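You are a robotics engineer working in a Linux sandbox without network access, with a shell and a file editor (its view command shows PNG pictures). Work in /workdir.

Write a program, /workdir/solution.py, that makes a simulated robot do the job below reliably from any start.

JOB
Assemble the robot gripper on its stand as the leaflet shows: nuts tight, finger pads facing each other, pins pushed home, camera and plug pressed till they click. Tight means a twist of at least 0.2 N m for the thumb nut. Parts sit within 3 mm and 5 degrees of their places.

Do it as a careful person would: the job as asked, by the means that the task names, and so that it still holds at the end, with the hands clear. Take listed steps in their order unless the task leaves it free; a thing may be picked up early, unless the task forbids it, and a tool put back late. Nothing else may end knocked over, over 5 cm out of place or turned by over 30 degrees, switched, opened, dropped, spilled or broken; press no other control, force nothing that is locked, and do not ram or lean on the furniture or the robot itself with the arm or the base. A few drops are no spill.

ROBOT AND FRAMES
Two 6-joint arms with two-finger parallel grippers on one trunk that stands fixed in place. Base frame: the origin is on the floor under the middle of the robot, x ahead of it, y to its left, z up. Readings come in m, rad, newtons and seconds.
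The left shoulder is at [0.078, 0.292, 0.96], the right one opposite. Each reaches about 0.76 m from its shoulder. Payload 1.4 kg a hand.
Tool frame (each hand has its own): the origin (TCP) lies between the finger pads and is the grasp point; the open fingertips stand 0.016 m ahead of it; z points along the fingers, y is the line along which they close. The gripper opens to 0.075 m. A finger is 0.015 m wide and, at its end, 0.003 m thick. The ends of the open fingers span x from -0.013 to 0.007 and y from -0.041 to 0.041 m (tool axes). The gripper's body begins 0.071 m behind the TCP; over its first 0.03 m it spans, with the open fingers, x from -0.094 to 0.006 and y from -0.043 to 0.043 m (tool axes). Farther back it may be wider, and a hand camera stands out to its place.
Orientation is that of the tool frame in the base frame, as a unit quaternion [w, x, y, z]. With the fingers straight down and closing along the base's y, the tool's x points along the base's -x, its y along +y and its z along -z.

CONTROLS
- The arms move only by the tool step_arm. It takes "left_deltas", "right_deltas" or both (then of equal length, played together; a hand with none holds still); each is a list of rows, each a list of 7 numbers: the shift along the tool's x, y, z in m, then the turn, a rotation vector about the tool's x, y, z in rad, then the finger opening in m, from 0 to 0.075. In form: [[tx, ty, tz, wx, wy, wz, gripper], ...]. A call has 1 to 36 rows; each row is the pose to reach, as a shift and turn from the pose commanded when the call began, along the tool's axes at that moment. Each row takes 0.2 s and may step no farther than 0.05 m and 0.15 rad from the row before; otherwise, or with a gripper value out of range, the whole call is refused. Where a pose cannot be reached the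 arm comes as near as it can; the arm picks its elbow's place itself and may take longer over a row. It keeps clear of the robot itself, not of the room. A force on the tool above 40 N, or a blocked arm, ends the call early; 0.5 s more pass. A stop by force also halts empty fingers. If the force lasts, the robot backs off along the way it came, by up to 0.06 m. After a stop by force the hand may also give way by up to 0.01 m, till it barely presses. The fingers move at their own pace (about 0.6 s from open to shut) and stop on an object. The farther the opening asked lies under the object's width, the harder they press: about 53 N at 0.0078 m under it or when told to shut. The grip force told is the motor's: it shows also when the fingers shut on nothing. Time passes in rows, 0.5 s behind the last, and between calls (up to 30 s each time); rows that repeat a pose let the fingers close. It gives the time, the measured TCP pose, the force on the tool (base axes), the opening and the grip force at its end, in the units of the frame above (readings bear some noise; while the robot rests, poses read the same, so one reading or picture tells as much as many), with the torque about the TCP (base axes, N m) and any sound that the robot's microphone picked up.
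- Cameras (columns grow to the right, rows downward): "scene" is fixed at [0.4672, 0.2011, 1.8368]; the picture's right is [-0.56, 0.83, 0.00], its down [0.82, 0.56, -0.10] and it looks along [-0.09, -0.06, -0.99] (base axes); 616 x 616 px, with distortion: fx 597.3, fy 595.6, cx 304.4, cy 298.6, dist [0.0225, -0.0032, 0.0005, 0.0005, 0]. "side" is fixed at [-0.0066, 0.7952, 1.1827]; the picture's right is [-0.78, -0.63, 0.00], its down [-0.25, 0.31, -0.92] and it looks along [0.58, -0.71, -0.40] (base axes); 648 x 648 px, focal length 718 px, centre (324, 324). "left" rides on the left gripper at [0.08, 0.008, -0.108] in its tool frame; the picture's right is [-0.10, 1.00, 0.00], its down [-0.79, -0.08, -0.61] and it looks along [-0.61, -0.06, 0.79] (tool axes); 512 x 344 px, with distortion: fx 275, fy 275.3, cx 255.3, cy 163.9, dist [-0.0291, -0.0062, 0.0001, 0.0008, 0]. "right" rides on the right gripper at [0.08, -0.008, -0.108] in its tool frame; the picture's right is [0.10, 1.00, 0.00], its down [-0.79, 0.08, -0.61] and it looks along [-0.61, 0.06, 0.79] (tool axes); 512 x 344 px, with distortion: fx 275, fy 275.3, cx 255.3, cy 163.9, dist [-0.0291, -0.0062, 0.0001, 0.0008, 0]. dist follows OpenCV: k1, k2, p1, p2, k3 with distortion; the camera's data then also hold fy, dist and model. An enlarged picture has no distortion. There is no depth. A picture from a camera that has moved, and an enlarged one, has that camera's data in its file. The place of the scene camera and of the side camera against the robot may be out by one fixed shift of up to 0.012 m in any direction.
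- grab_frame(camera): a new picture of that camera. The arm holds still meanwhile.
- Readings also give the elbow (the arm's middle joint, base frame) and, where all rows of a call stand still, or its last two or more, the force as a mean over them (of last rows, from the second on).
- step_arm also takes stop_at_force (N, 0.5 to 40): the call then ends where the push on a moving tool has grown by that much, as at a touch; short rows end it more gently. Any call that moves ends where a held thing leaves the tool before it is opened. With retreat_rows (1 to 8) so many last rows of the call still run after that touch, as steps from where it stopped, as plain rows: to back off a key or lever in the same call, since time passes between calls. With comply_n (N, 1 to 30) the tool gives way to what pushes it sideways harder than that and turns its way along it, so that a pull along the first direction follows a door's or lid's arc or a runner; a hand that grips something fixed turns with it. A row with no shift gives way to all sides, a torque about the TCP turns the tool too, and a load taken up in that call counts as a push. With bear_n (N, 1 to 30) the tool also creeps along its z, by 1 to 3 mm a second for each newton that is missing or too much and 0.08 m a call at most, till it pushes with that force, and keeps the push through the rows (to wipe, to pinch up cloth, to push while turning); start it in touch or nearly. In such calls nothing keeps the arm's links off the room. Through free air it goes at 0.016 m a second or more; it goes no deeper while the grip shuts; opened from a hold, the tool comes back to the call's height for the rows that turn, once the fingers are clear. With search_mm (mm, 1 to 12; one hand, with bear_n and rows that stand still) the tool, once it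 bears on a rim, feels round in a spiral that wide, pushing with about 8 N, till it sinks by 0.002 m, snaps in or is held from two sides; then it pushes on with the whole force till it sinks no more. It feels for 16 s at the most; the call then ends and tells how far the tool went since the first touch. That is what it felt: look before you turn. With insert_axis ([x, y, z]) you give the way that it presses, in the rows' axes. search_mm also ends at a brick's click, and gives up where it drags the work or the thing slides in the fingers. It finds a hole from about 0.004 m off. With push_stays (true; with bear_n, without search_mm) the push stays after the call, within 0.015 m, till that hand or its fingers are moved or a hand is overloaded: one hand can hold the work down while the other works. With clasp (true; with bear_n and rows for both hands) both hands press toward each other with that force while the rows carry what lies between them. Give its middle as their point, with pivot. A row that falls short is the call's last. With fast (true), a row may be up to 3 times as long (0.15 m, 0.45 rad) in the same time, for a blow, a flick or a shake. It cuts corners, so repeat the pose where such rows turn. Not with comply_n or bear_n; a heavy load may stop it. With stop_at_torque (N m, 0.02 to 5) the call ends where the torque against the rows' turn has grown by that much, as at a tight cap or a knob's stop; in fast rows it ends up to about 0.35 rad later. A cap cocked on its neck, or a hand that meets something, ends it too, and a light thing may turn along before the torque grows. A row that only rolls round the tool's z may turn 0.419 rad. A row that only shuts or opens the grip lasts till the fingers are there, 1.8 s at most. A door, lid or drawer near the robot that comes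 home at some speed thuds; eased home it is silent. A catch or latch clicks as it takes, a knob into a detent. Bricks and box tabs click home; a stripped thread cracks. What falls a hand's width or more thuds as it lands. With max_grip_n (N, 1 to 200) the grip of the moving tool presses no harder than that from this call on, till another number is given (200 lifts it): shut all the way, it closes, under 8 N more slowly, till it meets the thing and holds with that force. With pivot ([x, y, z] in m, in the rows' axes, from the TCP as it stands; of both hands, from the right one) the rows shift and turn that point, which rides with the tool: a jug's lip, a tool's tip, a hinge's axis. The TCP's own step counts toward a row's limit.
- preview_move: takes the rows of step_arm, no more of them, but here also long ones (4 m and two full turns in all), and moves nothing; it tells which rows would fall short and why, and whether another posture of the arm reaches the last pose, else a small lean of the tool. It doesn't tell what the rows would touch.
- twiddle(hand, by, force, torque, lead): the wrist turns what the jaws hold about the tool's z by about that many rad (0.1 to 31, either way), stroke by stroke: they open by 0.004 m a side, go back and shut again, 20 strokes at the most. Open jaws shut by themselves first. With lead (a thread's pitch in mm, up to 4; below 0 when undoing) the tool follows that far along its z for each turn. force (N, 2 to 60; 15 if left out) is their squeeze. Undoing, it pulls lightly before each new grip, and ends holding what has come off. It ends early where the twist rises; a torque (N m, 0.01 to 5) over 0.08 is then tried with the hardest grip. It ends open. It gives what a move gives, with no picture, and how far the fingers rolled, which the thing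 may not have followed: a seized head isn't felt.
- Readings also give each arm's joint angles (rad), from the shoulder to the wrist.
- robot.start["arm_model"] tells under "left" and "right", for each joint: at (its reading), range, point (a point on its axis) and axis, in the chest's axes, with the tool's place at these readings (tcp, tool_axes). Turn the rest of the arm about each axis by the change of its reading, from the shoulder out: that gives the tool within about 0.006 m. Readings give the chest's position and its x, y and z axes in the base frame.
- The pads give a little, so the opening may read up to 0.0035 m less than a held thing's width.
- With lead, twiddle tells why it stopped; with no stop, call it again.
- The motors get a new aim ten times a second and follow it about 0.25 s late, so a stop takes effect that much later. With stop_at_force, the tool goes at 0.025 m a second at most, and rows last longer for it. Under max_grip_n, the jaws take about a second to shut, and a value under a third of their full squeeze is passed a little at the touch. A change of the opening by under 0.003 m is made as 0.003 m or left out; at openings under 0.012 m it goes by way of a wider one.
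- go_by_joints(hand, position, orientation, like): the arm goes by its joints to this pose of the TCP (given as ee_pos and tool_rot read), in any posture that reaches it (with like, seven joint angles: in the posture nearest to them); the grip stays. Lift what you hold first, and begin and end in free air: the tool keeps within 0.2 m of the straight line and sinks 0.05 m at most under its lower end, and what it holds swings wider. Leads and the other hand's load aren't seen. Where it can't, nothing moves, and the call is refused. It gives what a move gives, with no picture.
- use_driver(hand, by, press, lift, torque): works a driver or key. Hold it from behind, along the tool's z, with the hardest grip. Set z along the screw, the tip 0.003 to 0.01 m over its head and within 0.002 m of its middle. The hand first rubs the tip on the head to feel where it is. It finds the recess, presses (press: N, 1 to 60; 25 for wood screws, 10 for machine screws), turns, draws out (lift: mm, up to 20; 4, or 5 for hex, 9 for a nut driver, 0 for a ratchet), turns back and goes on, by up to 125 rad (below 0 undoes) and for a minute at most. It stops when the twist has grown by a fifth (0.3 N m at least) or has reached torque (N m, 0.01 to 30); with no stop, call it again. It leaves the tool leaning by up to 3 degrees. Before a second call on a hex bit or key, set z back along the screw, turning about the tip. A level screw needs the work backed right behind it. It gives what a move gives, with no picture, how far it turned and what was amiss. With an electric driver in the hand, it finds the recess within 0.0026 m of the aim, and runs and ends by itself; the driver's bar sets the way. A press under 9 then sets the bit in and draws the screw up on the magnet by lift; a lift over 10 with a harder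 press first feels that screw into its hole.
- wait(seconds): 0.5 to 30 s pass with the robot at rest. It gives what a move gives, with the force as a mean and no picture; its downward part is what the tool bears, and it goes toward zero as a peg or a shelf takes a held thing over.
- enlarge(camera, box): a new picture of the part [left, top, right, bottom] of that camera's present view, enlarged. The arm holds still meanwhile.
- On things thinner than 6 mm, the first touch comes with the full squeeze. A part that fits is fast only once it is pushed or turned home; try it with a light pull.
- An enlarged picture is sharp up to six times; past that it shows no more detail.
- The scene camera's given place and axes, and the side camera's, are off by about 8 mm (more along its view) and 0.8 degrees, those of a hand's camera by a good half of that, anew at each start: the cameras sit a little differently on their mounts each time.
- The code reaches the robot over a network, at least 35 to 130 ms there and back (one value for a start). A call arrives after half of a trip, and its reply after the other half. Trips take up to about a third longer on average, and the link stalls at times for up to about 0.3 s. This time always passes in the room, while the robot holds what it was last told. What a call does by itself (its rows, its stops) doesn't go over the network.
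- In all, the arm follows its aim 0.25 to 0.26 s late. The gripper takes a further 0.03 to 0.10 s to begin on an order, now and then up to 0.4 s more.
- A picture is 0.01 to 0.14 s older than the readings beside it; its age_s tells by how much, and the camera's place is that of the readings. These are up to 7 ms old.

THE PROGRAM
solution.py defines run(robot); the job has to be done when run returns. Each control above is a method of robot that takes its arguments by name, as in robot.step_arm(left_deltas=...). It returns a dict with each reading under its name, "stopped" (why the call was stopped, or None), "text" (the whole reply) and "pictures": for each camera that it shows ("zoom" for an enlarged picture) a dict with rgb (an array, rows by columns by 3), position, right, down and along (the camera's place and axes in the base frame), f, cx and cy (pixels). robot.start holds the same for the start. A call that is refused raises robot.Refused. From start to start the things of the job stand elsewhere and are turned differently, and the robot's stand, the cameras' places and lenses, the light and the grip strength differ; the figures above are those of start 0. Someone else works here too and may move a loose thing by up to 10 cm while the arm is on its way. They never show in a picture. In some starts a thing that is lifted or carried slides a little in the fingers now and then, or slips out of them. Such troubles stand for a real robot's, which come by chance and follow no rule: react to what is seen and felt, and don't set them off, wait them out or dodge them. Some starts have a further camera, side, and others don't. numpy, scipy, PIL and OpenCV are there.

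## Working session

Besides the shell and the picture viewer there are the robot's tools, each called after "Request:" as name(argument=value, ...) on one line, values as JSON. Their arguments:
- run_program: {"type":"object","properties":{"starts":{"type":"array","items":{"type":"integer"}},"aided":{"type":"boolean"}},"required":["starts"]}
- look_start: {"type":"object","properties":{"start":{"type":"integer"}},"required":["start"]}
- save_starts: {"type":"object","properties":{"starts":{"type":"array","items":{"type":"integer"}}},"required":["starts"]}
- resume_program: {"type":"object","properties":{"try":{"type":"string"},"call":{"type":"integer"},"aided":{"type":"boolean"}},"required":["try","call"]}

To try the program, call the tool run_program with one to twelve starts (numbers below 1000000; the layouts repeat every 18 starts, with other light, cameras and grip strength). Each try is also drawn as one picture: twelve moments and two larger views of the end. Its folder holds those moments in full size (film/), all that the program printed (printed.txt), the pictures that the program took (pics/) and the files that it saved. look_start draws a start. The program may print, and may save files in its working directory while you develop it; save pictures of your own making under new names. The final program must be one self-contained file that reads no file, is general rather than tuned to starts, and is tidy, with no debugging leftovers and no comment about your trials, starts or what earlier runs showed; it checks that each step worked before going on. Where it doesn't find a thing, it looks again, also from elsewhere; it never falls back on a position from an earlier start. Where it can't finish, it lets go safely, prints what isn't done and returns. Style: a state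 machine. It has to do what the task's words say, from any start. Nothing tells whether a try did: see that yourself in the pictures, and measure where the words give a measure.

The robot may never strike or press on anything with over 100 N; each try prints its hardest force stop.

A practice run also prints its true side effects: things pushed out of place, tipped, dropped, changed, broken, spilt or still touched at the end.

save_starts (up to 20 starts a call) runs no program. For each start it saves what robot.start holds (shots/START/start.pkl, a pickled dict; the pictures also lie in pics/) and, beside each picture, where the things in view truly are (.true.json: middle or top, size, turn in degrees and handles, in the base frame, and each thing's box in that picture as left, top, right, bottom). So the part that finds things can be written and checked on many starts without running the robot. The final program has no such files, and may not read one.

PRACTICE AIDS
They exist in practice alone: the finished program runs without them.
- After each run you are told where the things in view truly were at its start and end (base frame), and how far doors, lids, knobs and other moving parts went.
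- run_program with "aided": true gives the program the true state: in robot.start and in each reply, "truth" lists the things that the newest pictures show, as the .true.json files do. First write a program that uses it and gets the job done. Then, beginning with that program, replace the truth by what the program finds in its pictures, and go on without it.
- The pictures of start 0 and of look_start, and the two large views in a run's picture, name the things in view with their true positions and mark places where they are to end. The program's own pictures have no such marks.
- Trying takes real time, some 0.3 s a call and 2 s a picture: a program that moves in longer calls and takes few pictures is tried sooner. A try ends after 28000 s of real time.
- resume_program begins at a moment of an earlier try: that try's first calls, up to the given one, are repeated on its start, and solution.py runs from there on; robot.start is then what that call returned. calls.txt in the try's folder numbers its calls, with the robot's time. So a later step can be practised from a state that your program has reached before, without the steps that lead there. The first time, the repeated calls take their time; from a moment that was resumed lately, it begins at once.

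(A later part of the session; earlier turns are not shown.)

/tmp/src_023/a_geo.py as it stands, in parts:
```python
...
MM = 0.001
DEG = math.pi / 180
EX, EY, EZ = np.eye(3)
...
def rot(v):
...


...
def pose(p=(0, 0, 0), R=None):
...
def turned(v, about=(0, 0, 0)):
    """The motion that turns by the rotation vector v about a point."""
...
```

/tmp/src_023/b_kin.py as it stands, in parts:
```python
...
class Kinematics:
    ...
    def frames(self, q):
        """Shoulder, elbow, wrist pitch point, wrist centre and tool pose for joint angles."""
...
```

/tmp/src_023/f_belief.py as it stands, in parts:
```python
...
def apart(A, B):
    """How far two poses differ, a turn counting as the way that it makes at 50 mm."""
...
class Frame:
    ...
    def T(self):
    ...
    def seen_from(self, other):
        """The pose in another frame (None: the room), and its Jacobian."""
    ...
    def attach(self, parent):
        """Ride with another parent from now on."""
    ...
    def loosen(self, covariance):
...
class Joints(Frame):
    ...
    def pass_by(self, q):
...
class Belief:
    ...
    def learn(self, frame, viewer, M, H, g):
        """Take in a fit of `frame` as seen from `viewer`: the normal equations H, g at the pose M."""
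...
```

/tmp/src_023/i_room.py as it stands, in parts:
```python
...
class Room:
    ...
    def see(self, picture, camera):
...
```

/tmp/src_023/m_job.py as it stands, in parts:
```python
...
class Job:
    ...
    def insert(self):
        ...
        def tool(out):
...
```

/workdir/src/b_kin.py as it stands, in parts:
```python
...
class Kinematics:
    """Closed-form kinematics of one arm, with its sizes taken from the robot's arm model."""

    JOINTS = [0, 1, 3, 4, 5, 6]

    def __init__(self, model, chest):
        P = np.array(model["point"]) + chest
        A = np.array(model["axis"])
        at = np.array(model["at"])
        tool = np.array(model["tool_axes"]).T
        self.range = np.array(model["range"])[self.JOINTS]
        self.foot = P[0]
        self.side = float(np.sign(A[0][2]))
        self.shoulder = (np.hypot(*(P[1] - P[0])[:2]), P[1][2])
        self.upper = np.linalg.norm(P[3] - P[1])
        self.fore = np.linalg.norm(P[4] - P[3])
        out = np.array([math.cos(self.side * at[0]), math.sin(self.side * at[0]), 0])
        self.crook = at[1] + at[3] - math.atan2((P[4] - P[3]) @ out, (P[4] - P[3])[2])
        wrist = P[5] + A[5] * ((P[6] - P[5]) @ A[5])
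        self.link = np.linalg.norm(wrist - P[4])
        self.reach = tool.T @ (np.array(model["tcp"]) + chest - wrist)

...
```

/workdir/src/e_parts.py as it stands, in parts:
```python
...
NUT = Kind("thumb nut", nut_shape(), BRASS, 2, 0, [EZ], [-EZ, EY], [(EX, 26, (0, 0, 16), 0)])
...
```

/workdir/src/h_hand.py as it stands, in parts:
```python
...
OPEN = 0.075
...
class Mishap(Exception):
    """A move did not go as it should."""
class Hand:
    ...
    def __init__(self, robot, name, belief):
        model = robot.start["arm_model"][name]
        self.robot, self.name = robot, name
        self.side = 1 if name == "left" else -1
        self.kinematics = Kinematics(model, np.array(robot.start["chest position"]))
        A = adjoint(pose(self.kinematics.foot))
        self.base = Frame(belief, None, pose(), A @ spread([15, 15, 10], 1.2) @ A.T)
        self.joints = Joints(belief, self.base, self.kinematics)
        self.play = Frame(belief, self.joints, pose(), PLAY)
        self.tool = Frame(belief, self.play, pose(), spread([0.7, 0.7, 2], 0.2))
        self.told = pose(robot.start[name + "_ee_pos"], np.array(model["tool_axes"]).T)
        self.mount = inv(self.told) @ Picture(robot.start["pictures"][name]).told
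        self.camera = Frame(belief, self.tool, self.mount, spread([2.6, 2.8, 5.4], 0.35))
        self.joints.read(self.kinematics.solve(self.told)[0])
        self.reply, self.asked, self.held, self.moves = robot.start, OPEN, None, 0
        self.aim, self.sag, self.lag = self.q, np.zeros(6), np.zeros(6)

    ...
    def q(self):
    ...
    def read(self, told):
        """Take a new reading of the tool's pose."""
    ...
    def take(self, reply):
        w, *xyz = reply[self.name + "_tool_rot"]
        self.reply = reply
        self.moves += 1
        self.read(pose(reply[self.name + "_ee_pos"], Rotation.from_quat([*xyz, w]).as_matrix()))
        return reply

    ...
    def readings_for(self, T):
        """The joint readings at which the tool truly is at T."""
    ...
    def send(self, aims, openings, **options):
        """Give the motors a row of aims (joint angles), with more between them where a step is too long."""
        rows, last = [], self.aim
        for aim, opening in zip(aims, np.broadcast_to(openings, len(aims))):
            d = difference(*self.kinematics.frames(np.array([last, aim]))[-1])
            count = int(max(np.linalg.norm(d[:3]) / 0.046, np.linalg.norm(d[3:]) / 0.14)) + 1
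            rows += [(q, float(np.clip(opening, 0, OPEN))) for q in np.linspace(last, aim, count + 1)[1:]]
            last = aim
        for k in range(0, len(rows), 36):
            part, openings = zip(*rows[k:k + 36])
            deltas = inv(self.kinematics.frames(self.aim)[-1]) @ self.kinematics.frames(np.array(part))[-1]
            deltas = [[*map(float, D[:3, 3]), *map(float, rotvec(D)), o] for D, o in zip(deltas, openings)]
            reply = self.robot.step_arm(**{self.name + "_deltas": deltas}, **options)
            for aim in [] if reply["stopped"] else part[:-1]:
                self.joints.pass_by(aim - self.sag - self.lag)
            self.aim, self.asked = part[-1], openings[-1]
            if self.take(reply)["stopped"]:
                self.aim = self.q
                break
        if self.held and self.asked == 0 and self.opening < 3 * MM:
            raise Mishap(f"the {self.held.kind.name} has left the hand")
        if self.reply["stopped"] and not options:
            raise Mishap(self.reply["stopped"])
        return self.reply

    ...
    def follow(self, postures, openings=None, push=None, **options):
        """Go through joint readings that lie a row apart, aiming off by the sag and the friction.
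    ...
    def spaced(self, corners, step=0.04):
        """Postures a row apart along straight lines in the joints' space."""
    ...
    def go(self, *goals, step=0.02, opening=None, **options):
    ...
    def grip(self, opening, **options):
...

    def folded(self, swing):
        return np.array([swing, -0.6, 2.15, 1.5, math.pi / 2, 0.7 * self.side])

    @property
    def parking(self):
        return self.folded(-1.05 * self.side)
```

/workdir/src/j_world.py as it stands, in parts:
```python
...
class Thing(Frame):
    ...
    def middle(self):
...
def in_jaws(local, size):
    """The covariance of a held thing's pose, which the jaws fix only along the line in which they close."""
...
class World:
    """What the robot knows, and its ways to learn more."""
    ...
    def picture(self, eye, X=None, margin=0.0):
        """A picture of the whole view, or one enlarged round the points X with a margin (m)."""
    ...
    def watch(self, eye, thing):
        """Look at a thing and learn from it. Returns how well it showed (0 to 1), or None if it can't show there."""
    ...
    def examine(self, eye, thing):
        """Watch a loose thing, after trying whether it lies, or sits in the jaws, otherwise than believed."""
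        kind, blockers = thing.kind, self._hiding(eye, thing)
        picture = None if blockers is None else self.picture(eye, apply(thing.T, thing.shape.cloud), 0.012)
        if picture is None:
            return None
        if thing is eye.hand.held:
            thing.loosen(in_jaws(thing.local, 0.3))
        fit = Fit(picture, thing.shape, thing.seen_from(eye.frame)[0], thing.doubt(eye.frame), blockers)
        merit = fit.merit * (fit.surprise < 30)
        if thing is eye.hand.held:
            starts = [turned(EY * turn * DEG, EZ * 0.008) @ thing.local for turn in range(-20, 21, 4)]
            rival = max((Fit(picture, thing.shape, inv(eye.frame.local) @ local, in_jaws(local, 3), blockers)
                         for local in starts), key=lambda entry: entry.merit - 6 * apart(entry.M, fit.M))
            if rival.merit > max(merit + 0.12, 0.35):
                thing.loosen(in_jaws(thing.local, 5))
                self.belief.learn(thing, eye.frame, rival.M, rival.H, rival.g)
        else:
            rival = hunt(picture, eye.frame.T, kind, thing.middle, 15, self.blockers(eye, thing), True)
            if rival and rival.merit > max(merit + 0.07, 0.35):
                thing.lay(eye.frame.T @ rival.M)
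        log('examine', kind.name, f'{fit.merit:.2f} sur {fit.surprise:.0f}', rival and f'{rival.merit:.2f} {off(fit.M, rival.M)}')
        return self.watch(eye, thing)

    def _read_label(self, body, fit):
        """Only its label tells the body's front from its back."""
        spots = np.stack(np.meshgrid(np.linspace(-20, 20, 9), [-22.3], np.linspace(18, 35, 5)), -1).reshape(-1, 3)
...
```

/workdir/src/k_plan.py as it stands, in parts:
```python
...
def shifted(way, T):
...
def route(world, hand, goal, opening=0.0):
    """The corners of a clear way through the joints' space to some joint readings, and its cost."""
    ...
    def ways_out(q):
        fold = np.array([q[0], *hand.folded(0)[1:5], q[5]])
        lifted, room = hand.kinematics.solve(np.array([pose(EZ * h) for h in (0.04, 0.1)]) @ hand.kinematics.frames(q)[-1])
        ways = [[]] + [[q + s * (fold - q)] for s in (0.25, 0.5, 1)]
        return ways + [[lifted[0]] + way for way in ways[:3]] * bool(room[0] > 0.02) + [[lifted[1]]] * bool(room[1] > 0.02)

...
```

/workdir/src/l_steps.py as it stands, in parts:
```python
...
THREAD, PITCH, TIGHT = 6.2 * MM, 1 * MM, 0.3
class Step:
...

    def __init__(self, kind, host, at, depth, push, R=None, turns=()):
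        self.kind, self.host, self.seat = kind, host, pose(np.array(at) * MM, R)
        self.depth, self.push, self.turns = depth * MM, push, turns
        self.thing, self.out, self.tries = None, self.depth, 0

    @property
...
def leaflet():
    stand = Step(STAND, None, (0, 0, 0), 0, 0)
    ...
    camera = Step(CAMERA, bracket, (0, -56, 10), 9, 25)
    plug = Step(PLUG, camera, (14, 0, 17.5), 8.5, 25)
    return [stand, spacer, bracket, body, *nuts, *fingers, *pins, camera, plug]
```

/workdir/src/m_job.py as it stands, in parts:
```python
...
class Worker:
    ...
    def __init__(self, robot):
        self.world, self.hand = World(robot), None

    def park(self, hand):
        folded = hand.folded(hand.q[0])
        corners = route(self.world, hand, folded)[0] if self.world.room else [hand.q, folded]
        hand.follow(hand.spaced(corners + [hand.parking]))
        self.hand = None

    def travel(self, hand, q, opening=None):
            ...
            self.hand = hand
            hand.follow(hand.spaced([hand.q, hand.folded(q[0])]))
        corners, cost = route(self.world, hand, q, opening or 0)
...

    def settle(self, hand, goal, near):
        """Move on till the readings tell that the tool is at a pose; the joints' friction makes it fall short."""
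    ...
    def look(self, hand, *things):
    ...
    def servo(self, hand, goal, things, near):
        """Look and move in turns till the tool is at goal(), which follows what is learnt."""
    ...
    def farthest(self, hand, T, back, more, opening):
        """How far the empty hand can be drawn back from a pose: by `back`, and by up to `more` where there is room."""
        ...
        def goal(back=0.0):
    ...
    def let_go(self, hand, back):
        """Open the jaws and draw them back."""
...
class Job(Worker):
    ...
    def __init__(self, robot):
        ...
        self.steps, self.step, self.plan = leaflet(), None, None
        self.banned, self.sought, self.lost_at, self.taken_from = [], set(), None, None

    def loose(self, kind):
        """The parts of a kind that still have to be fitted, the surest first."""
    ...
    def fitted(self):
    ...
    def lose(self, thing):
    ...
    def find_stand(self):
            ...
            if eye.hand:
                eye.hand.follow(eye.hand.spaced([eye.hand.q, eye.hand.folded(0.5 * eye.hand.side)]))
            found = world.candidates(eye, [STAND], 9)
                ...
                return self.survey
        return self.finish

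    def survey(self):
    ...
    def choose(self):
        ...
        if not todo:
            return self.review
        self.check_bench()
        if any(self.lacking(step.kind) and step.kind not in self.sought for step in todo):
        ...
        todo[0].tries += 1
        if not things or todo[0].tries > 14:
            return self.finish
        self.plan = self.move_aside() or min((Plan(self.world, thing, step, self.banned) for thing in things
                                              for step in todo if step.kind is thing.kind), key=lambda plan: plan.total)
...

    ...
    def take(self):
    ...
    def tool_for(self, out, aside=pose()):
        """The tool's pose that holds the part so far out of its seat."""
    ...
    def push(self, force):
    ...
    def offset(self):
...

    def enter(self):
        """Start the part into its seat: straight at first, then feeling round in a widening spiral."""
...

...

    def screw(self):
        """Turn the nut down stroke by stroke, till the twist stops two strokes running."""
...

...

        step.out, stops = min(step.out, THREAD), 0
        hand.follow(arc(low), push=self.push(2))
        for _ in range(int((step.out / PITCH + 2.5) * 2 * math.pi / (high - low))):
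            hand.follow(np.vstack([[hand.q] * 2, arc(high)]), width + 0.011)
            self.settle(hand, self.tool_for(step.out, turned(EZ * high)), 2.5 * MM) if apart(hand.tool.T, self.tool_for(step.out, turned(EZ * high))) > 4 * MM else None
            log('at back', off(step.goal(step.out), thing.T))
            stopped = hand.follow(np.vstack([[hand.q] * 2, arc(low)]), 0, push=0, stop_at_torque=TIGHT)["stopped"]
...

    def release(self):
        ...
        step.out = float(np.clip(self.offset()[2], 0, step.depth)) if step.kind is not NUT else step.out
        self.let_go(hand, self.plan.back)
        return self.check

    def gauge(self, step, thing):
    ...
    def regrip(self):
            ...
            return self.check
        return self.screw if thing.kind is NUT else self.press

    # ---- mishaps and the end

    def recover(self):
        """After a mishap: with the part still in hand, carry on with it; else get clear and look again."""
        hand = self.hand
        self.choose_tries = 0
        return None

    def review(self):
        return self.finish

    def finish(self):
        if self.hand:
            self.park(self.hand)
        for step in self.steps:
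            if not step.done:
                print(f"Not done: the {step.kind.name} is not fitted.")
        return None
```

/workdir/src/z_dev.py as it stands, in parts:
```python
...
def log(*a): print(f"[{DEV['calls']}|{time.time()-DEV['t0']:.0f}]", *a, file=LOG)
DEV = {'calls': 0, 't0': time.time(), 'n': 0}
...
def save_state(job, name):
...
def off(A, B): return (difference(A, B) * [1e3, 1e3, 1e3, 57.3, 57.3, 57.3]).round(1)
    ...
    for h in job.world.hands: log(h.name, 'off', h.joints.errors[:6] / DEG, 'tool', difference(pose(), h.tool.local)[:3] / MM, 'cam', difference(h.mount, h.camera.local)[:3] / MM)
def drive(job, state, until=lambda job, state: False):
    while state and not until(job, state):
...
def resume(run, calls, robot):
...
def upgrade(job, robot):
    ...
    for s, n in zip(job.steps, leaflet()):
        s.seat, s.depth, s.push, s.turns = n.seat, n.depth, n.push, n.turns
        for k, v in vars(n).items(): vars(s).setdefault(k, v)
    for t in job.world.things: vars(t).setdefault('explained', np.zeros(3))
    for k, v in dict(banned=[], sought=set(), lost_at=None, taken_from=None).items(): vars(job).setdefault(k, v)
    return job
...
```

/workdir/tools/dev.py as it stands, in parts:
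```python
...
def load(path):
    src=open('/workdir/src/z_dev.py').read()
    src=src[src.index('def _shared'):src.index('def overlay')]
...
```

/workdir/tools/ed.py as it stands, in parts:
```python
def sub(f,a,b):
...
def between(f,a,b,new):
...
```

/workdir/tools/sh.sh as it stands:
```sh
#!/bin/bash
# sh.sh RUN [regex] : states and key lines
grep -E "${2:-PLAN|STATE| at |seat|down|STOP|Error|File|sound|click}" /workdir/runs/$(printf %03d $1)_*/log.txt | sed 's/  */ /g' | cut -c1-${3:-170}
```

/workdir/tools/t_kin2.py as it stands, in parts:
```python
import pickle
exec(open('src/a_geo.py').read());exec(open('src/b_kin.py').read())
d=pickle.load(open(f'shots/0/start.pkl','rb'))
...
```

```bash
cd /workdir; export OMP_NUM_THREADS=1; cat > /tmp/t.py <<'EOF'
import sys; sys.path.insert(0,'/workdir/tools')
exec(open('/workdir/tools/dev.py').read())
job=load(glob.glob('/workdir/runs/026*/ck_*end.pkl')[0]); w=job.world
for h in w.hands:
    k=h.kinematics; print(h.name,k.side,k.foot,k.range.T, h.q); print([np.round(x,3) for x in k.frames(h.parking)[:4]], k.frames(h.parking)[-1][:3,3])
print(w.room.T[:3,3], w.room.low,w.room.high, w.room.T[:3,0])
EOF
python3 /tmp/t.py; grep -h "out of reach" runs/025*/log.txt | head -3 | cut -c1-500; ls runs/026*/film | head -20
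```

```text
left -1.0 [0.06  0.3   0.919] [[-2.583 -1.536  0.035 -1.536  0.035 -2.059]
 [ 3.019  2.059  3.054  1.536  3.107  2.059]] [ 0.297  0.591  1.326  0.938  0.867 -1.213]
[array([0.07 , 0.317, 0.96 ]), array([-0.004,  0.188,  1.178]), array([0.117, 0.399, 1.243]), array([0.12 , 0.405, 1.17 ])] [0.136 0.375 1.001]
right 1.0 [ 0.06  -0.3    0.919] [[-2.583 -1.536  0.035 -1.536  0.035 -2.059]
 [ 3.019  2.059  3.054  1.536  3.107  2.059]] [ 1.056 -0.623  2.159  1.499  1.58  -0.695]
[array([ 0.07 , -0.283,  0.96 ]), array([-0.004, -0.412,  1.178]), array([ 0.117, -0.2  ,  1.243]), array([ 0.12 , -0.195,  1.17 ])] [ 0.136 -0.225  1.001]
[0.483 0.11  0.72 ] [-0.367 -0.187] [0.713 0.257] [-0.01 -1.    0.  ]
[1189|687]    mv l 16 [ 425.7 -221.3 -166.2   20.3   -7.5   40.2   75. ]  F [-1.3, 1.6, -0.1] M [0.02, 0.01, 0.01] o 74.9 0.1  left hand out of reach, approached as far as the arm can: row 14 (row 14: the arm would meet the other arm; short by 0.037 m and 0.052 rad)
[1204|702]    mv l 30 [ 188.2  488.7 -169.9  -33.8    6.8 -108.3   75. ]  F [-1.6, 6.3, -4.1] M [-0.14, -0.03, -0.06] o 74.9 0.0  left hand out of reach, approached as far as the arm can: row 2 (row 2: joint 4 at its end (1 is at the shoulder); short by 0.009 m and 0.0 rad)
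[1205|703]    mv r 10 [129.2   1.5  -8.1   4.4   3.5  74.2  75. ]  F [-0.5, 0.6, -0.8] M [-0.05, 0.02, -0.03] o 74.5 0.1  right hand out of reach, approached as far as the arm can: row 3 (row 3: the arm would meet the other arm; short by 0.01 m and 0.087 rad)
00_712s.png
01_712s.png
02_712s.png
03_750s.png
04_789s.png
05_831s.png
06_831s.png
07_876s.png
08_934s.png
09_991s.png
10_991s.png
11_997s.png
```

```bash
cd /workdir; export OMP_NUM_THREADS=1; cat > /tmp/t.py <<'EOF'
import pickle,numpy as np
np.set_printoptions(precision=3,suppress=True,linewidth=200)
f=open('/workdir/runs/025_start0/moves.pkl','rb')
while 1:
    try: m=pickle.load(f)
    except EOFError: break
    if 1170<m['call']<1206: print(m['call'],m['hand'],'aim',m['aims'][-1],'aim-q',m['aims'][-1]-m['q'])
EOF
python3 /tmp/t.py; sed 's/  */ /g' runs/025_start0/log.txt | awk -F'[][|]' '$2>=660 && $2<=1110' | grep -E "cand|examine|STATE|PLAN" | cut -c1-190 | head -70
```

```text
1185 left aim [0.127 0.699 1.014 1.131 1.761 0.606] aim-q [ 0.009  0.005 -0.007  0.012 -0.002  0.005]
1189 left aim [1.266 0.732 0.927 1.143 1.97  0.927] aim-q [ 0.077 -0.081  0.267 -0.201  0.016  0.022]
1204 left aim [-0.992 -0.667  2.213  1.443  1.579  0.716] aim-q [-2.164 -1.469  1.756 -0.091 -0.345 -0.189]
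1205 right aim [-0.266 -0.57   2.125  1.507  1.556 -0.719] aim-q [-1.015  0.027 -0.024  0.004 -0.012 -0.016]
[662|108] STATE choose
[669|114] cand scene 
[670|115] STATE find
[674|124] cand scene finger 0.37 [0.617 0.166]
[677|127] examine padded finger 0.13 sur 1 0.26 [ 10.5 -25.9 59.1 19.1 -117.3 -117.2]
[690|140] cand left 
[703|152] cand left 
[717|166] cand left finger 0.55 [0.613 0.134]
[721|171] examine padded finger 0.10 sur 0 0.26 [-21.5 9. 48.9 135.4 -46.9 103. ]
[730|186] cand scene finger 0.43 [0.372 0.481] | finger 0.37 [0.714 0.483]
[767|216] cand left finger 0.35 [0.717 0.475]
[781|233] cand left finger 0.48 [ 0.689 -0.466] | finger 0.42 [ 0.535 -0.267]
[788|243] examine padded finger 0.09 sur 3 0.32 [ 4. -39. 1.7 -49.3 6.5 3.3]
[793|249] examine padded finger 0.11 sur 2 0.36 [-69.3 -24.8 40.4 70.1 63.1 109.4]
[797|255] examine padded finger 0.02 sur 1 0.05 [ -29.4 -20. 59.5 -89.5 -34.6 -120.1]
[808|269] cand right 
[817|283] cand scene finger 0.44 [0.372 0.479] | finger 0.37 [0.714 0.482]
[833|296] cand right finger 0.56 [0.305 0.459] | finger 0.47 [0.688 0.472] | finger 0.35 [0.519 0.419]
[835|297] STATE choose
[844|304] cand scene finger 0.36 [0.373 0.479]
[851|311] examine padded finger 0.15 sur 0 0.34 [ 2.8 6.4 0.5 -0.8 -0.2 32.7]
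[851|311] STATE choose
[855|314] STATE find
[864|327] cand scene finger 0.38 [0.742 0.391] | finger 0.34 [0.742 0.433]
[868|332] examine padded finger 0.22 sur 1 0.14 [ 2.9 -1.7 3.7 1.3 -7.3 -0.2]
[884|347] cand left 
[903|362] cand left 
[916|376] cand left finger 0.60 [ 0.697 -0.088]
[921|381] examine padded finger 0.11 sur 16 0.22 [ 9.2 11.7 27.1 -93.4 -51.1 92.4]
[938|396] cand right finger 0.35 [ 0.602 -0.6 ]
[941|400] examine padded finger 0.32 sur 8 0.38 [ 5.4 4.5 -2.5 6.8 -8.3 0.3]
[952|412] cand right 
[960|427] cand scene finger 0.35 [0.744 0.43 ]
[965|433] examine padded finger 0.12 sur 4 0.25 [ -11.4 -5.9 72.9 -166.1 14.3 -26.5]
[978|447] cand left 
[995|463] cand left 
[1003|474] cand left 
[1018|490] cand right 
[1031|505] cand right finger 0.50 [ 0.491 -0.223] | finger 0.48 [0.476 0.061] | finger 0.36 [ 0.606 -0.585]
[1036|510] examine padded finger 0.12 sur 9 0.19 [-13.6 5.2 -14.2 4. -11.3 -42.2]
[1041|515] examine padded finger 0.34 sur 4 0.32 [ 0.5 -0.3 1.2 12.5 -3.3 72.3]
[1050|528] cand scene finger 0.36 [0.744 0.43 ]
[1055|534] examine padded finger 0.14 sur 6 0.25 [ -12. -4.9 73.4 -167.7 20.8 -25.2]
[1068|548] cand left finger 0.68 [ 0.595 -0.111] | finger 0.40 [0.616 0.135]
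[1068|548] STATE choose
[1075|555] cand scene 
[1075|559] PLAN lock pin left 7.5 False take [ 0.481 -0.119 -0.869] leave [-0. -0.5 -0.866] [ 0.425 -0.181 0.727]
[1075|559] STATE take
[1081|566] examine lock pin 0.79 sur 1 0.82 [-0.1 0.1 -0.1 0.3 0.1 0.3]
[1094|574] STATE carry
[1095|575] examine lock pin 0.67 sur 0 0.69 [-0. 0.2 0.9 -0.4 0.1 0. ]
[1095|575] STATE set_down
[1097|580] examine lock pin 0.81 sur 0 0.83 [-0. 0.2 1. -0.5 0.1 0. ]
[1107|587] examine lock pin 0.76 sur 0 0.76 [ 0. -0. -0.1 0. 0. -0. ]
[1108|588] STATE choose
```

```bash
cd /workdir; cat > /tmp/e.py <<'EOF'
import sys; sys.path.insert(0,'/workdir/tools')
from ed import *
sub('h_hand.py',"""    def folded(self, swing):
        return np.array([swing, -0.6, 2.15, 1.5, math.pi / 2, 0.7 * self.side])

    @property
    def parking(self):
        return self.folded(-1.05 * self.side)
""","""
def folded(swing):
    \"\"\"Joint angles with the hand drawn in, high over the bench; the swing counts toward the other arm.\"\"\"
    return np.array([swing, -0.6, 2.15, 1.5, math.pi / 2, 0.7])
""")
sub('m_job.py',"""        folded = hand.folded(hand.q[0])
        corners = route(self.world, hand, folded)[0] if self.world.room else [hand.q, folded]
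        hand.follow(hand.spaced(corners + [hand.parking]))""","""        corners = route(self.world, hand, folded(hand.q[0]))[0] if self.world.room else [hand.q, folded(hand.q[0])]
        hand.follow(hand.spaced(corners + [folded(-1.05)]))""")
sub('m_job.py',"hand.folded(q[0])","folded(q[0])")
sub('m_job.py',"eye.hand.folded(0.5 * eye.hand.side)","folded(0.5)")
sub('k_plan.py',"hand.folded(0)","folded(0)")
sub('b_kin.py',"""[self.JOINTS]
""","""[self.JOINTS]
        self.range[0, 1] = min(self.range[0, 1], self.INWARD)
""")
sub('b_kin.py',"""    JOINTS = [0, 1, 3, 4, 5, 6]
""","""    JOINTS = [0, 1, 3, 4, 5, 6]
    INWARD = 1.25
""")
sub('h_hand.py',"""            for aim in [] if reply["stopped"] else part[:-1]:
                self.joints.pass_by(aim - self.sag - self.lag)
            self.aim, self.asked = part[-1], openings[-1]
            if self.take(reply)["stopped"]:
                self.aim = self.q
                break
""","""            short = "out of reach" in reply["text"]
            for aim in [] if reply["stopped"] or short else part[:-1]:
                self.joints.pass_by(aim - self.sag - self.lag)
            self.aim, self.asked = part[-1], openings[-1]
            if self.take(reply)["stopped"]:
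                self.aim = self.q
                break
            if short:
                self.aim = self.q + self.sag
                raise Mishap("the arm could not follow")
""")
sub('h_hand.py',"""        self.moves += 1
""","""        self.moves += 1
        self.clicks += "click" in reply["text"]
""")
sub('h_hand.py',"self.reply, self.asked, self.held, self.moves = robot.start, OPEN, None, 0","self.reply, self.asked, self.held, self.moves, self.clicks = robot.start, OPEN, None, 0, 0")
sub('z_dev.py',"    for t in job.world.things: vars(t)","    for h in job.world.hands: vars(h).setdefault('clicks', 0); h.kinematics.range[0, 1] = 1.25\n    for t in job.world.things: vars(t)")
sub('z_dev.py',"taken_from=None)","taken_from=None, engaged=False, mishaps=0)")
sub('j_world.py',"""        self.watch(eye, thing)
        return thing
""","""        self.watch(eye, thing)
        thing.trust = min(thing.trust, 0.1)
        return thing
""")
between('m_job.py','    def enter(self):','    def screw(self):','''    def peck(self, spot):
        """Try the part on its seat, so far off the middle. Returns where it touched, or None if it went in."""
        step, hand = self.plan.step, self.plan.hand
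        aside, clear = pose([*spot, 0]), step.depth + 3 * MM
        hand.go(self.tool_for(clear, pose(self.offset()[:3] * [1, 1, 0])), self.tool_for(clear, aside), step=0.004)
        if np.linalg.norm(self.offset()[:2] - spot) > 0.8 * MM:
            hand.go(self.tool_for(clear, aside))
        hand.go(self.tool_for(step.depth - 2 * MM, aside), step=0.002, push=0)
        touch = self.offset()[:2]
        hand.go(self.tool_for(step.depth - 2 * MM, aside), push=self.push(3))
        log('at peck', spot / MM, touch / MM, off(step.goal(), self.plan.thing.T))
        if step.depth - step.lead < self.offset()[2] < step.depth - 2.2 * MM:
            hand.go(self.tool_for(step.depth - 6 * MM, pose([*touch, 0])), step=0.002, push=self.push(4))
            log('at more', off(step.goal(), self.plan.thing.T))
        return None if self.offset()[2] <= step.depth - step.lead else touch

    def enter(self):
        """Start the part into its seat by pecks; each miss tells where the seat is not."""
        step, hand, thing = self.plan.step, self.plan.hand, self.plan.thing
        spots = np.moveaxis(np.mgrid[-24:25, -24:25], 0, -1) * 0.25 * MM
        for doubt in (1.3 * MM, 1.8 * MM, 2.5 * MM):
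            hand.go(self.tool_for(step.depth + 4 * MM), step=0.008)
            self.world.examine(self.world.eyes[hand], thing)
            self.look(hand, *self.fitted())
            self.servo(hand, lambda: self.tool_for(step.depth + 3 * MM), [thing, step.host.thing], 1.5 * MM)
            chance = (1 + (spots ** 2).sum(-1) / (2 * doubt) ** 2) ** -3
            for _ in range(int(6 * doubt / MM)):
                best = ndimage.gaussian_filter(chance, 4, mode="constant").argmax()
                touch = self.peck(spots.reshape(-1, 2)[best])
                if touch is None:
                    self.engaged = True
                    return self.screw if step.kind is NUT else self.press
                chance *= 1 - 0.85 * np.exp(-(((spots - touch) ** 2).sum(-1) / (1.3 * MM) ** 2) ** 2)
            hand.go(self.tool_for(step.depth + 4 * MM, pose([*touch, 0])), step=0.004)
        hand.go(self.tool_for(step.depth + 0.012), step=0.008)
        return self.put_back

    def ease(self, force):
        """Take a push off again. Where the part then rests tells how far beside it the seat was believed to be."""
        step, hand, thing = self.plan.step, self.plan.hand, self.plan.thing
        there = self.tool_for(float(np.clip(self.offset()[2], 0, step.depth)))
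        hand.follow(np.array([hand.readings_for(there)] * 5), push=[self.push(s * force) for s in (0.7, 0.45, 0.25, 0.1, 0.03)])
        M = pose(self.offset()[:3] * [-1, -1, 0] @ step.seat[:3, :3].T) @ thing.seen_from(step.host.thing)[0]
        self.world.belief.learn(thing, step.host.thing, M, np.diag([1, 1, 0, 0, 0, 0]) / MM ** 2, np.zeros(6))

    def press(self):
        """Push the part home, harder and with a little rocking if it sticks."""
        step, hand, thing = self.plan.step, self.plan.hand, self.plan.thing
        clicks = hand.clicks
        self.ease(3)
        hand.go(self.tool_for(0), step=0.004, push=0)
        log('at', off(step.goal(), thing.T))
        for share in (1, 1.2, 1.4):
            for force in np.linspace(0, share * step.push, 2 + step.push // 5)[1:]:
                hand.go(self.tool_for(0), push=self.push(force))
                log('at', round(force), off(step.goal(), thing.T))
                if hand.clicks > clicks or np.linalg.norm(hand.force) > 32:
                    break
            self.ease(force)
            self.world.examine(self.world.eyes[hand], thing)
            self.look(hand, *self.fitted())
            log('at', off(step.goal(), thing.T))
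            step.clicked |= hand.clicks > clicks
            if step.clicked or self.offset()[2] < 1.2 * MM and not step.clicks:
                break
            rocking = [turned(rot(EZ * turn) @ EX * 2 * DEG, EZ * step.depth / 2) for turn in np.arange(12) * math.pi / 3]
            hand.go(*[self.tool_for(0, aside) for aside in rocking], push=self.push(step.push / 2))
        else:
            self.ease(step.push / 2)
        return self.release

''')
sub('m_job.py',"""        step.out, stops = min(step.out, THREAD), 0
""","""        step.out, stops = min(step.out, THREAD), 0
        self.ease(3)
""")
sub('m_job.py',"""            self.settle(hand, self.tool_for(step.out, turned(EZ * high)), 2.5 * MM) if apart(hand.tool.T, self.tool_for(step.out, turned(EZ * high))) > 4 * MM else None
""","""            self.settle(hand, self.tool_for(step.out, turned(EZ * high)), 3.5 * MM)
""")
sub('m_job.py',"""        self.let_go(hand, self.plan.back)
        return self.check""","""        self.let_go(hand, self.plan.back)
        self.engaged = False
        return self.check""")
sub('m_job.py',"""        return self.screw if thing.kind is NUT else self.press
""","""        self.engaged = True
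        return self.screw if thing.kind is NUT else self.press
""")
sub('m_job.py',"""set(), None, None
""","""set(), None, None
        self.engaged, self.mishaps = False, 0
""")
sub('m_job.py',"""            return self.review
""","""            return self.finish
""")
sub('m_job.py',"""        if not things or todo[0].tries > 14:
            return self.finish
""","""        if todo[0].tries > 14:
            return self.finish
        if not things:
            todo[0].tries += 5
            self.sought.discard(todo[0].kind)
            return self.choose
""")
between('m_job.py','    def recover(self):',None,'''    def recover(self):
        """After a mishap: with the part still in hand, carry on with it; else get clear and look again."""
        hand = self.hand
        if hand is None:
            return self.choose if self.world.room else self.find_stand
        thing, hand.held = hand.held, None
        if thing:
            hand.grip(0, push=0)
        if thing and hand.opening > 3 * MM:
            hand.held = thing
            if self.engaged:
                return self.release
            thing.loosen(in_jaws(thing.local, 2))
            hand.go(shifted(EZ * 0.015, hand.tool.T), step=0.008)
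            return self.carry
        back = self.farthest(hand, hand.tool.T, 0.0, 0.05, hand.opening)
        if thing:
            thing.attach(None)
            self.lose(thing)
        elif self.plan:
            self.banned.append((hand, hand.tool.T))
        self.engaged = False
        hand.go(hand.tool.T @ pose(-EZ * back), step=0.01)
        return self.choose

    def finish(self):
        hand = self.hand
        if hand and hand.held:
            return self.release if self.engaged else self.put_back
        if hand:
            self.park(hand)
        return None

    def work(self, state):
        """Go from state to state till the job is done or given up."""
        while state and self.mishaps < 40:
            try:
                state = STATE(self, state)
            except (Mishap, self.robot.Refused) as mishap:
                log('MISHAP', mishap)
                self.mishaps += 1
                state = self.recover if self.mishaps < 30 else self.finish
        for step in self.steps:
            if not step.done:
                print(f"Not done: the {step.kind.name} is not fitted.")
''')
sub('m_job.py',"""        self.world, self.hand = World(robot), None""","""        self.robot, self.world, self.hand = robot, World(robot), None""")
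sub('l_steps.py',"""R=None, turns=()):""","""R=None, turns=(), clicks=False):""")
sub('l_steps.py',"""        self.depth, self.push, self.turns = depth * MM, push, turns
        self.thing, self.out, self.tries = None, self.depth, 0
""","""        self.depth, self.lead, self.push = depth * MM, min(depth / 3, 5) * MM, push
        self.turns, self.clicks = turns, clicks
        self.thing, self.out, self.tries, self.clicked = None, self.depth, 0, False
""")
sub('l_steps.py',"9, 25)","9, 25, clicks=True)")
sub('l_steps.py',"8.5, 25)","8.5, 25, clicks=True)")
sub('z_dev.py',"def drive(job,","""def STATE(job, state):
    if state.__name__ in ('choose',): save_state(job, state.__name__)
    log('STATE', state.__name__)
    return None if DEV.get('until', lambda j, s: False)(job, state) else state()
def drive(job,""")
sub('z_dev.py',"s.seat, s.depth, s.push, s.turns = n.seat, n.depth, n.push, n.turns","s.seat, s.depth, s.push, s.turns, s.lead = n.seat, n.depth, n.push, n.turns, n.lead")
EOF
python3 /tmp/e.py; tools/build.sh
cat > exp.py <<'EOF'
job=resume(22,574,robot);w=job.world
w.room.see(w.picture(w.scene),w.scene.frame.T)
DEV['rec']=1
h=w.hands[1]; h.follow(h.spaced([h.q,folded(-1.05)]))
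DEV['until']=lambda j,s: j.mishaps>2 or s.__name__ in('put_back',) or DEV['calls']>1300
job.work(job.choose)
save_state(job,'end')
EOF
```

```text
2656 solution.py
```

Request:
resume_program(try="022_start0", call=574)

```text
start 0: the program ran to its end; ended at 950 s after 284 calls; force stops 0; side effects: grip pin1 is still touched; picture: runs/027_start0/film.png
truly, at the start (base frame, m): spacer plate middle [0.4, 0.417, 0.726], turned -7.0 degrees; camera bracket middle [0.389, -0.04, 0.725], turned 3.0 degrees; gripper body middle [0.431, 0.262, 0.753], turned -99.0 degrees; padded finger middle [0.411, 0.126, 0.754], turned 141.0 degrees; lock pin middle [0.564, -0.01, 0.727], turned -71.0 degrees; padded finger middle [0.692, 0.403, 0.754], turned 162.0 degrees; lock pin middle [0.562, -0.069, 0.727], turned -103.0 degrees; thumb nut middle [0.362, 0.255, 0.733], turned -11.0 degrees; thumb nut middle [0.557, -0.13, 0.733], turned 170.0 degrees; wrist camera middle [0.551, 0.172, 0.736], turned -168.0 degrees; link plug middle [0.507, -0.204, 0.727], turned 125.0 degrees; stem middle [0.38, -0.335, 0.744], turned -90.0 degrees; pop shield middle [0.5, -0.309, 0.812], turned -90.0 degrees; cast foot middle [0.459, -0.44, 0.735], turned -90.0 degrees; shock cradle middle [0.39, -0.255, 0.74], turned -90.0 degrees; microphone body middle [0.385, -0.645, 0.755], turned -90.0 degrees
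truly, at the end (base frame, m): spacer plate middle [0.485, 0.11, 0.768], turned 90.0 degrees; camera bracket middle [0.458, 0.11, 0.779], turned -90.0 degrees; gripper body middle [0.485, 0.11, 0.817], turned -90.0 degrees; padded finger middle [0.485, 0.125, 0.864], turned -90.0 degrees; lock pin middle [0.564, -0.01, 0.727], turned -71.0 degrees; padded finger middle [0.485, 0.094, 0.864], turned 89.0 degrees; lock pin middle [0.468, 0.092, 0.84], turned -89.0 degrees; thumb nut middle [0.485, 0.167, 0.805], turned -123.0 degrees; thumb nut middle [0.485, 0.053, 0.805], turned -134.0 degrees; wrist camera middle [0.335, 0.173, 0.736], turned -179.0 degrees; link plug middle [0.507, -0.204, 0.727], turned 125.0 degrees; leaflet middle [0.669, 0.11, 0.867], turned -90.0 degrees; battery middle [0.5, -0.243, 0.749], turned -90.0 degrees; shock cradle middle [0.39, -0.255, 0.74], turned -90.0 degrees; pop shield middle [0.5, -0.309, 0.812], turned -90.0 degrees; stem middle [0.38, -0.335, 0.744], turned -90.0 degrees
Not done: the lock pin is not fitted.
Not done: the lock pin is not fitted.
Not done: the wrist camera is not fitted.
Not done: the link plug is not fitted.
```

```bash
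cd /workdir; tools/sh.sh 27 "PLAN|STATE| at |seat|down|STOP|Error|File|sound|click|MISHAP" 200 | cut -d'|' -f1,2 | sed 's/^\[[0-9]*|//' | awk '{printf "%s; ", $0} /STATE choose/ {print ""}' | sed 's/STATE //g' | cut -c1-2600
```

```text
4] choose; 
6] find; 12] choose; 
16] PLAN padded finger left 14.1 True take [ 0.639 0.116 -0.76 ] leave [-0.009 -0.642 -0.767] [0.483 0.093 0.83 ]; 16] take; 24] back_off; 26] choose; 
29] PLAN padded finger left 10.8 True take [ 0.649 0.013 -0.761] leave [-0.009 -0.642 -0.767] [0.483 0.093 0.83 ]; 29] take; 37] carry; 38] bring; 44] enter; 52] at peck [0. 0.] [-0.86 0.575] [-0.4 0.6 18.6 -0.1 0.1 -0.1]; 56] at peck [ 0.5 -0.25] [0.155 0.955] [ 0.9 0.5 17.7 0.1 -0.2 -0.2]; 57] at more [ 1.5 0.1 9.5 -0.1 -0.4 0.1]; 57] press; 61] at [ 0.5 -0.6 0.4 -0.1 -0.1 0.1]; 63] at 4 [ 0.8 0.2 -1.3 0.2 -0.2 0.2]; 64] at 8 [ 1.6 0.5 -2.4 0.2 -0.4 0.2]; 69] at [-2.5 -0. 0. -0.1 2.8 -0.1]; 69] release; 70] check; 71] seat [-0. 0. -0. -0.1 -0.3 -0. ] 0.2970595202641866; 71] choose; 
74] PLAN lock pin right 1.8 True take [ 0.622 -0.152 -0.768] leave [ 0.642 -0.008 -0.766] [0.498 0.093 0.841]; 74] take; 89] carry; 90] bring; 96] enter; 106] at peck [0. 0.] [ 1.37 -0.484] [ 0.3 -0.2 26.2 0.2 -0.1 -0.3]; 107] at more [ 2.9 0.1 13.8 1. -1.1 -1. ]; 107] press; 112] at [ 0. -0.6 1.8 -0.5 0. 0.1]; 113] at 4 [ 1.1 -0.6 -0.3 -0.4 -0.1 0.4]; 115] at 8 [ 1.3 0.5 -1.7 0.5 -0.2 0. ]; 116] at 12 [ 1.6 1.5 -2.7 0.7 -0.4 -0. ]; 118] at 16 [ 2.2 1.8 -4.1 0.7 -0.6 0.2]; 119] at 20 [ 2.6 3. -5.4 1. -0.5 0.1]; 125] at [-0. 8.2 3. 10.5 -0.1 0.1]; 133] at 5 [ 2.6 0.9 -0.4 0.2 -0.2 0.1]; 135] at 10 [ 2.4 1. -1.8 0.5 -0.3 0.2]; 136] at 14 [ 2.1 2. -2.7 1. -0.4 -0.3]; 139] mv r 1 [-32.3 -1.7 5.7 0.1 -5.7 3.5 0. ] F [-1.4, -0.2, -1.0] M [-0.01, 0.12, 0.02] o 14.0 53.2 STOP stopped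 in row 1 (right hand): the arm was blocked; the commanded pose is now the measure; 139] MISHAP stopped in row 1 (right hand): the arm was blocked; the commanded pose is now the measured one; 139] recover; 141] release; 145] check; 147] seat [ 0.1 -0. 4.7 0. 0.2 0.3] 0.7055815138924392; 156] seat [-0. -0.5 2.6 1.2 -0. 0.3] 0.23202901889501346; 156] regrip; 168] press; 172] at [-0.2 -0.8 1.7 -0.2 0.2 0.4]; 173] at 4 [ 0.8 0.3 -0.8 0.2 -0.2 -0.1]; 175] at 8 [ 0.5 1.6 -1.9 0.4 -0. -0. ]; 176] at 12 [ 1.3 1.1 -3.5 0.4 -0.2 0.2]; 178] at 16 [ 1.7 2.3 -4.4 0.6 -0.4 -0. ]; 179] at 20 [ 2.4 2.6 -6.1 0.8 -0.4 0.1]; 185] at [ 0. 8. 4.8 9.2 -0. -0. ]; 193] at 5 [ 2. 0.9 0.9 -0.3 -0.3 0.3]; 195] at 10 [ 2.2 0.9 -0.2 0. -0.2 0.3]; 196] at 14 [ 2.2 1.9 -1.3 0.3 -0.5 0.2]; 198] at 19 [ 2.5 2. -2.4 0.6 -0.5 0. ]; 199] at 24 [ 2.8 2.4 -4.2 1. -0.5 0. ]; 206] at [ 0.2 -0.1 3.8 -0.8 -0.1 0.5]; 213] at 6 [ 1.1 0.1 2.2 -0.1 -0.1 0.1]; 215] at 11 [ 1.3 0.3 0.7 0.3 -0.2 0.2]; 217] mv r 1 [-37.3 -1.5 5.4 -0.2 -6.6 3.9 0. ] F [-0.1, 1.4, -0.1] M [-0.01, 0.05, -0.01] o 14.0 52.5 STOP stopped in row 1 (right hand): the arm was blocked; the commanded pose is now the measur; 217] MISHAP stopped in row 1 (right hand): the arm was blocked; the commanded pose is now the measured one; 217] recover; 219] release; 221] check; 223] seat [ 0. 0.1 6.9 -0.1 0. 0.3] 0.755173406448547; 233] seat [-0.1 -0.3 4.6 0.9 -0.1 0.4] 0.23649633696529887; 233] regrip; 246] press; 250] at [ 0.6 -0.4 1.7 -0.4 0.3 -0. ]; 251] at 4 [ 0.9 0.1 -0.4 0.1 -0. -0.1]; 253] at 8 [ 1.4 1.3 -1.7 0.5 -0.1 -0. ]; 254] at 12 [ 2.3 0.9 -3. 0.5 -0.3 -0.1]; 256] at 16 [ 2.7 1.2 -4.3 0.7 -0.5 -0.1]; 257] at 20 [ 3.1 2. -5.9 1. -0.6 -0.1]; 264] at [0.6 8.2 5.2 9.7 0.1 0.1]; 272] at 5 [ 2. 1.2 1.4 -0.1 -0.3 0.2]; 273] at 10 [ 1.8 2.3 0.1 0. -0.4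 0.3]; 275] 
```

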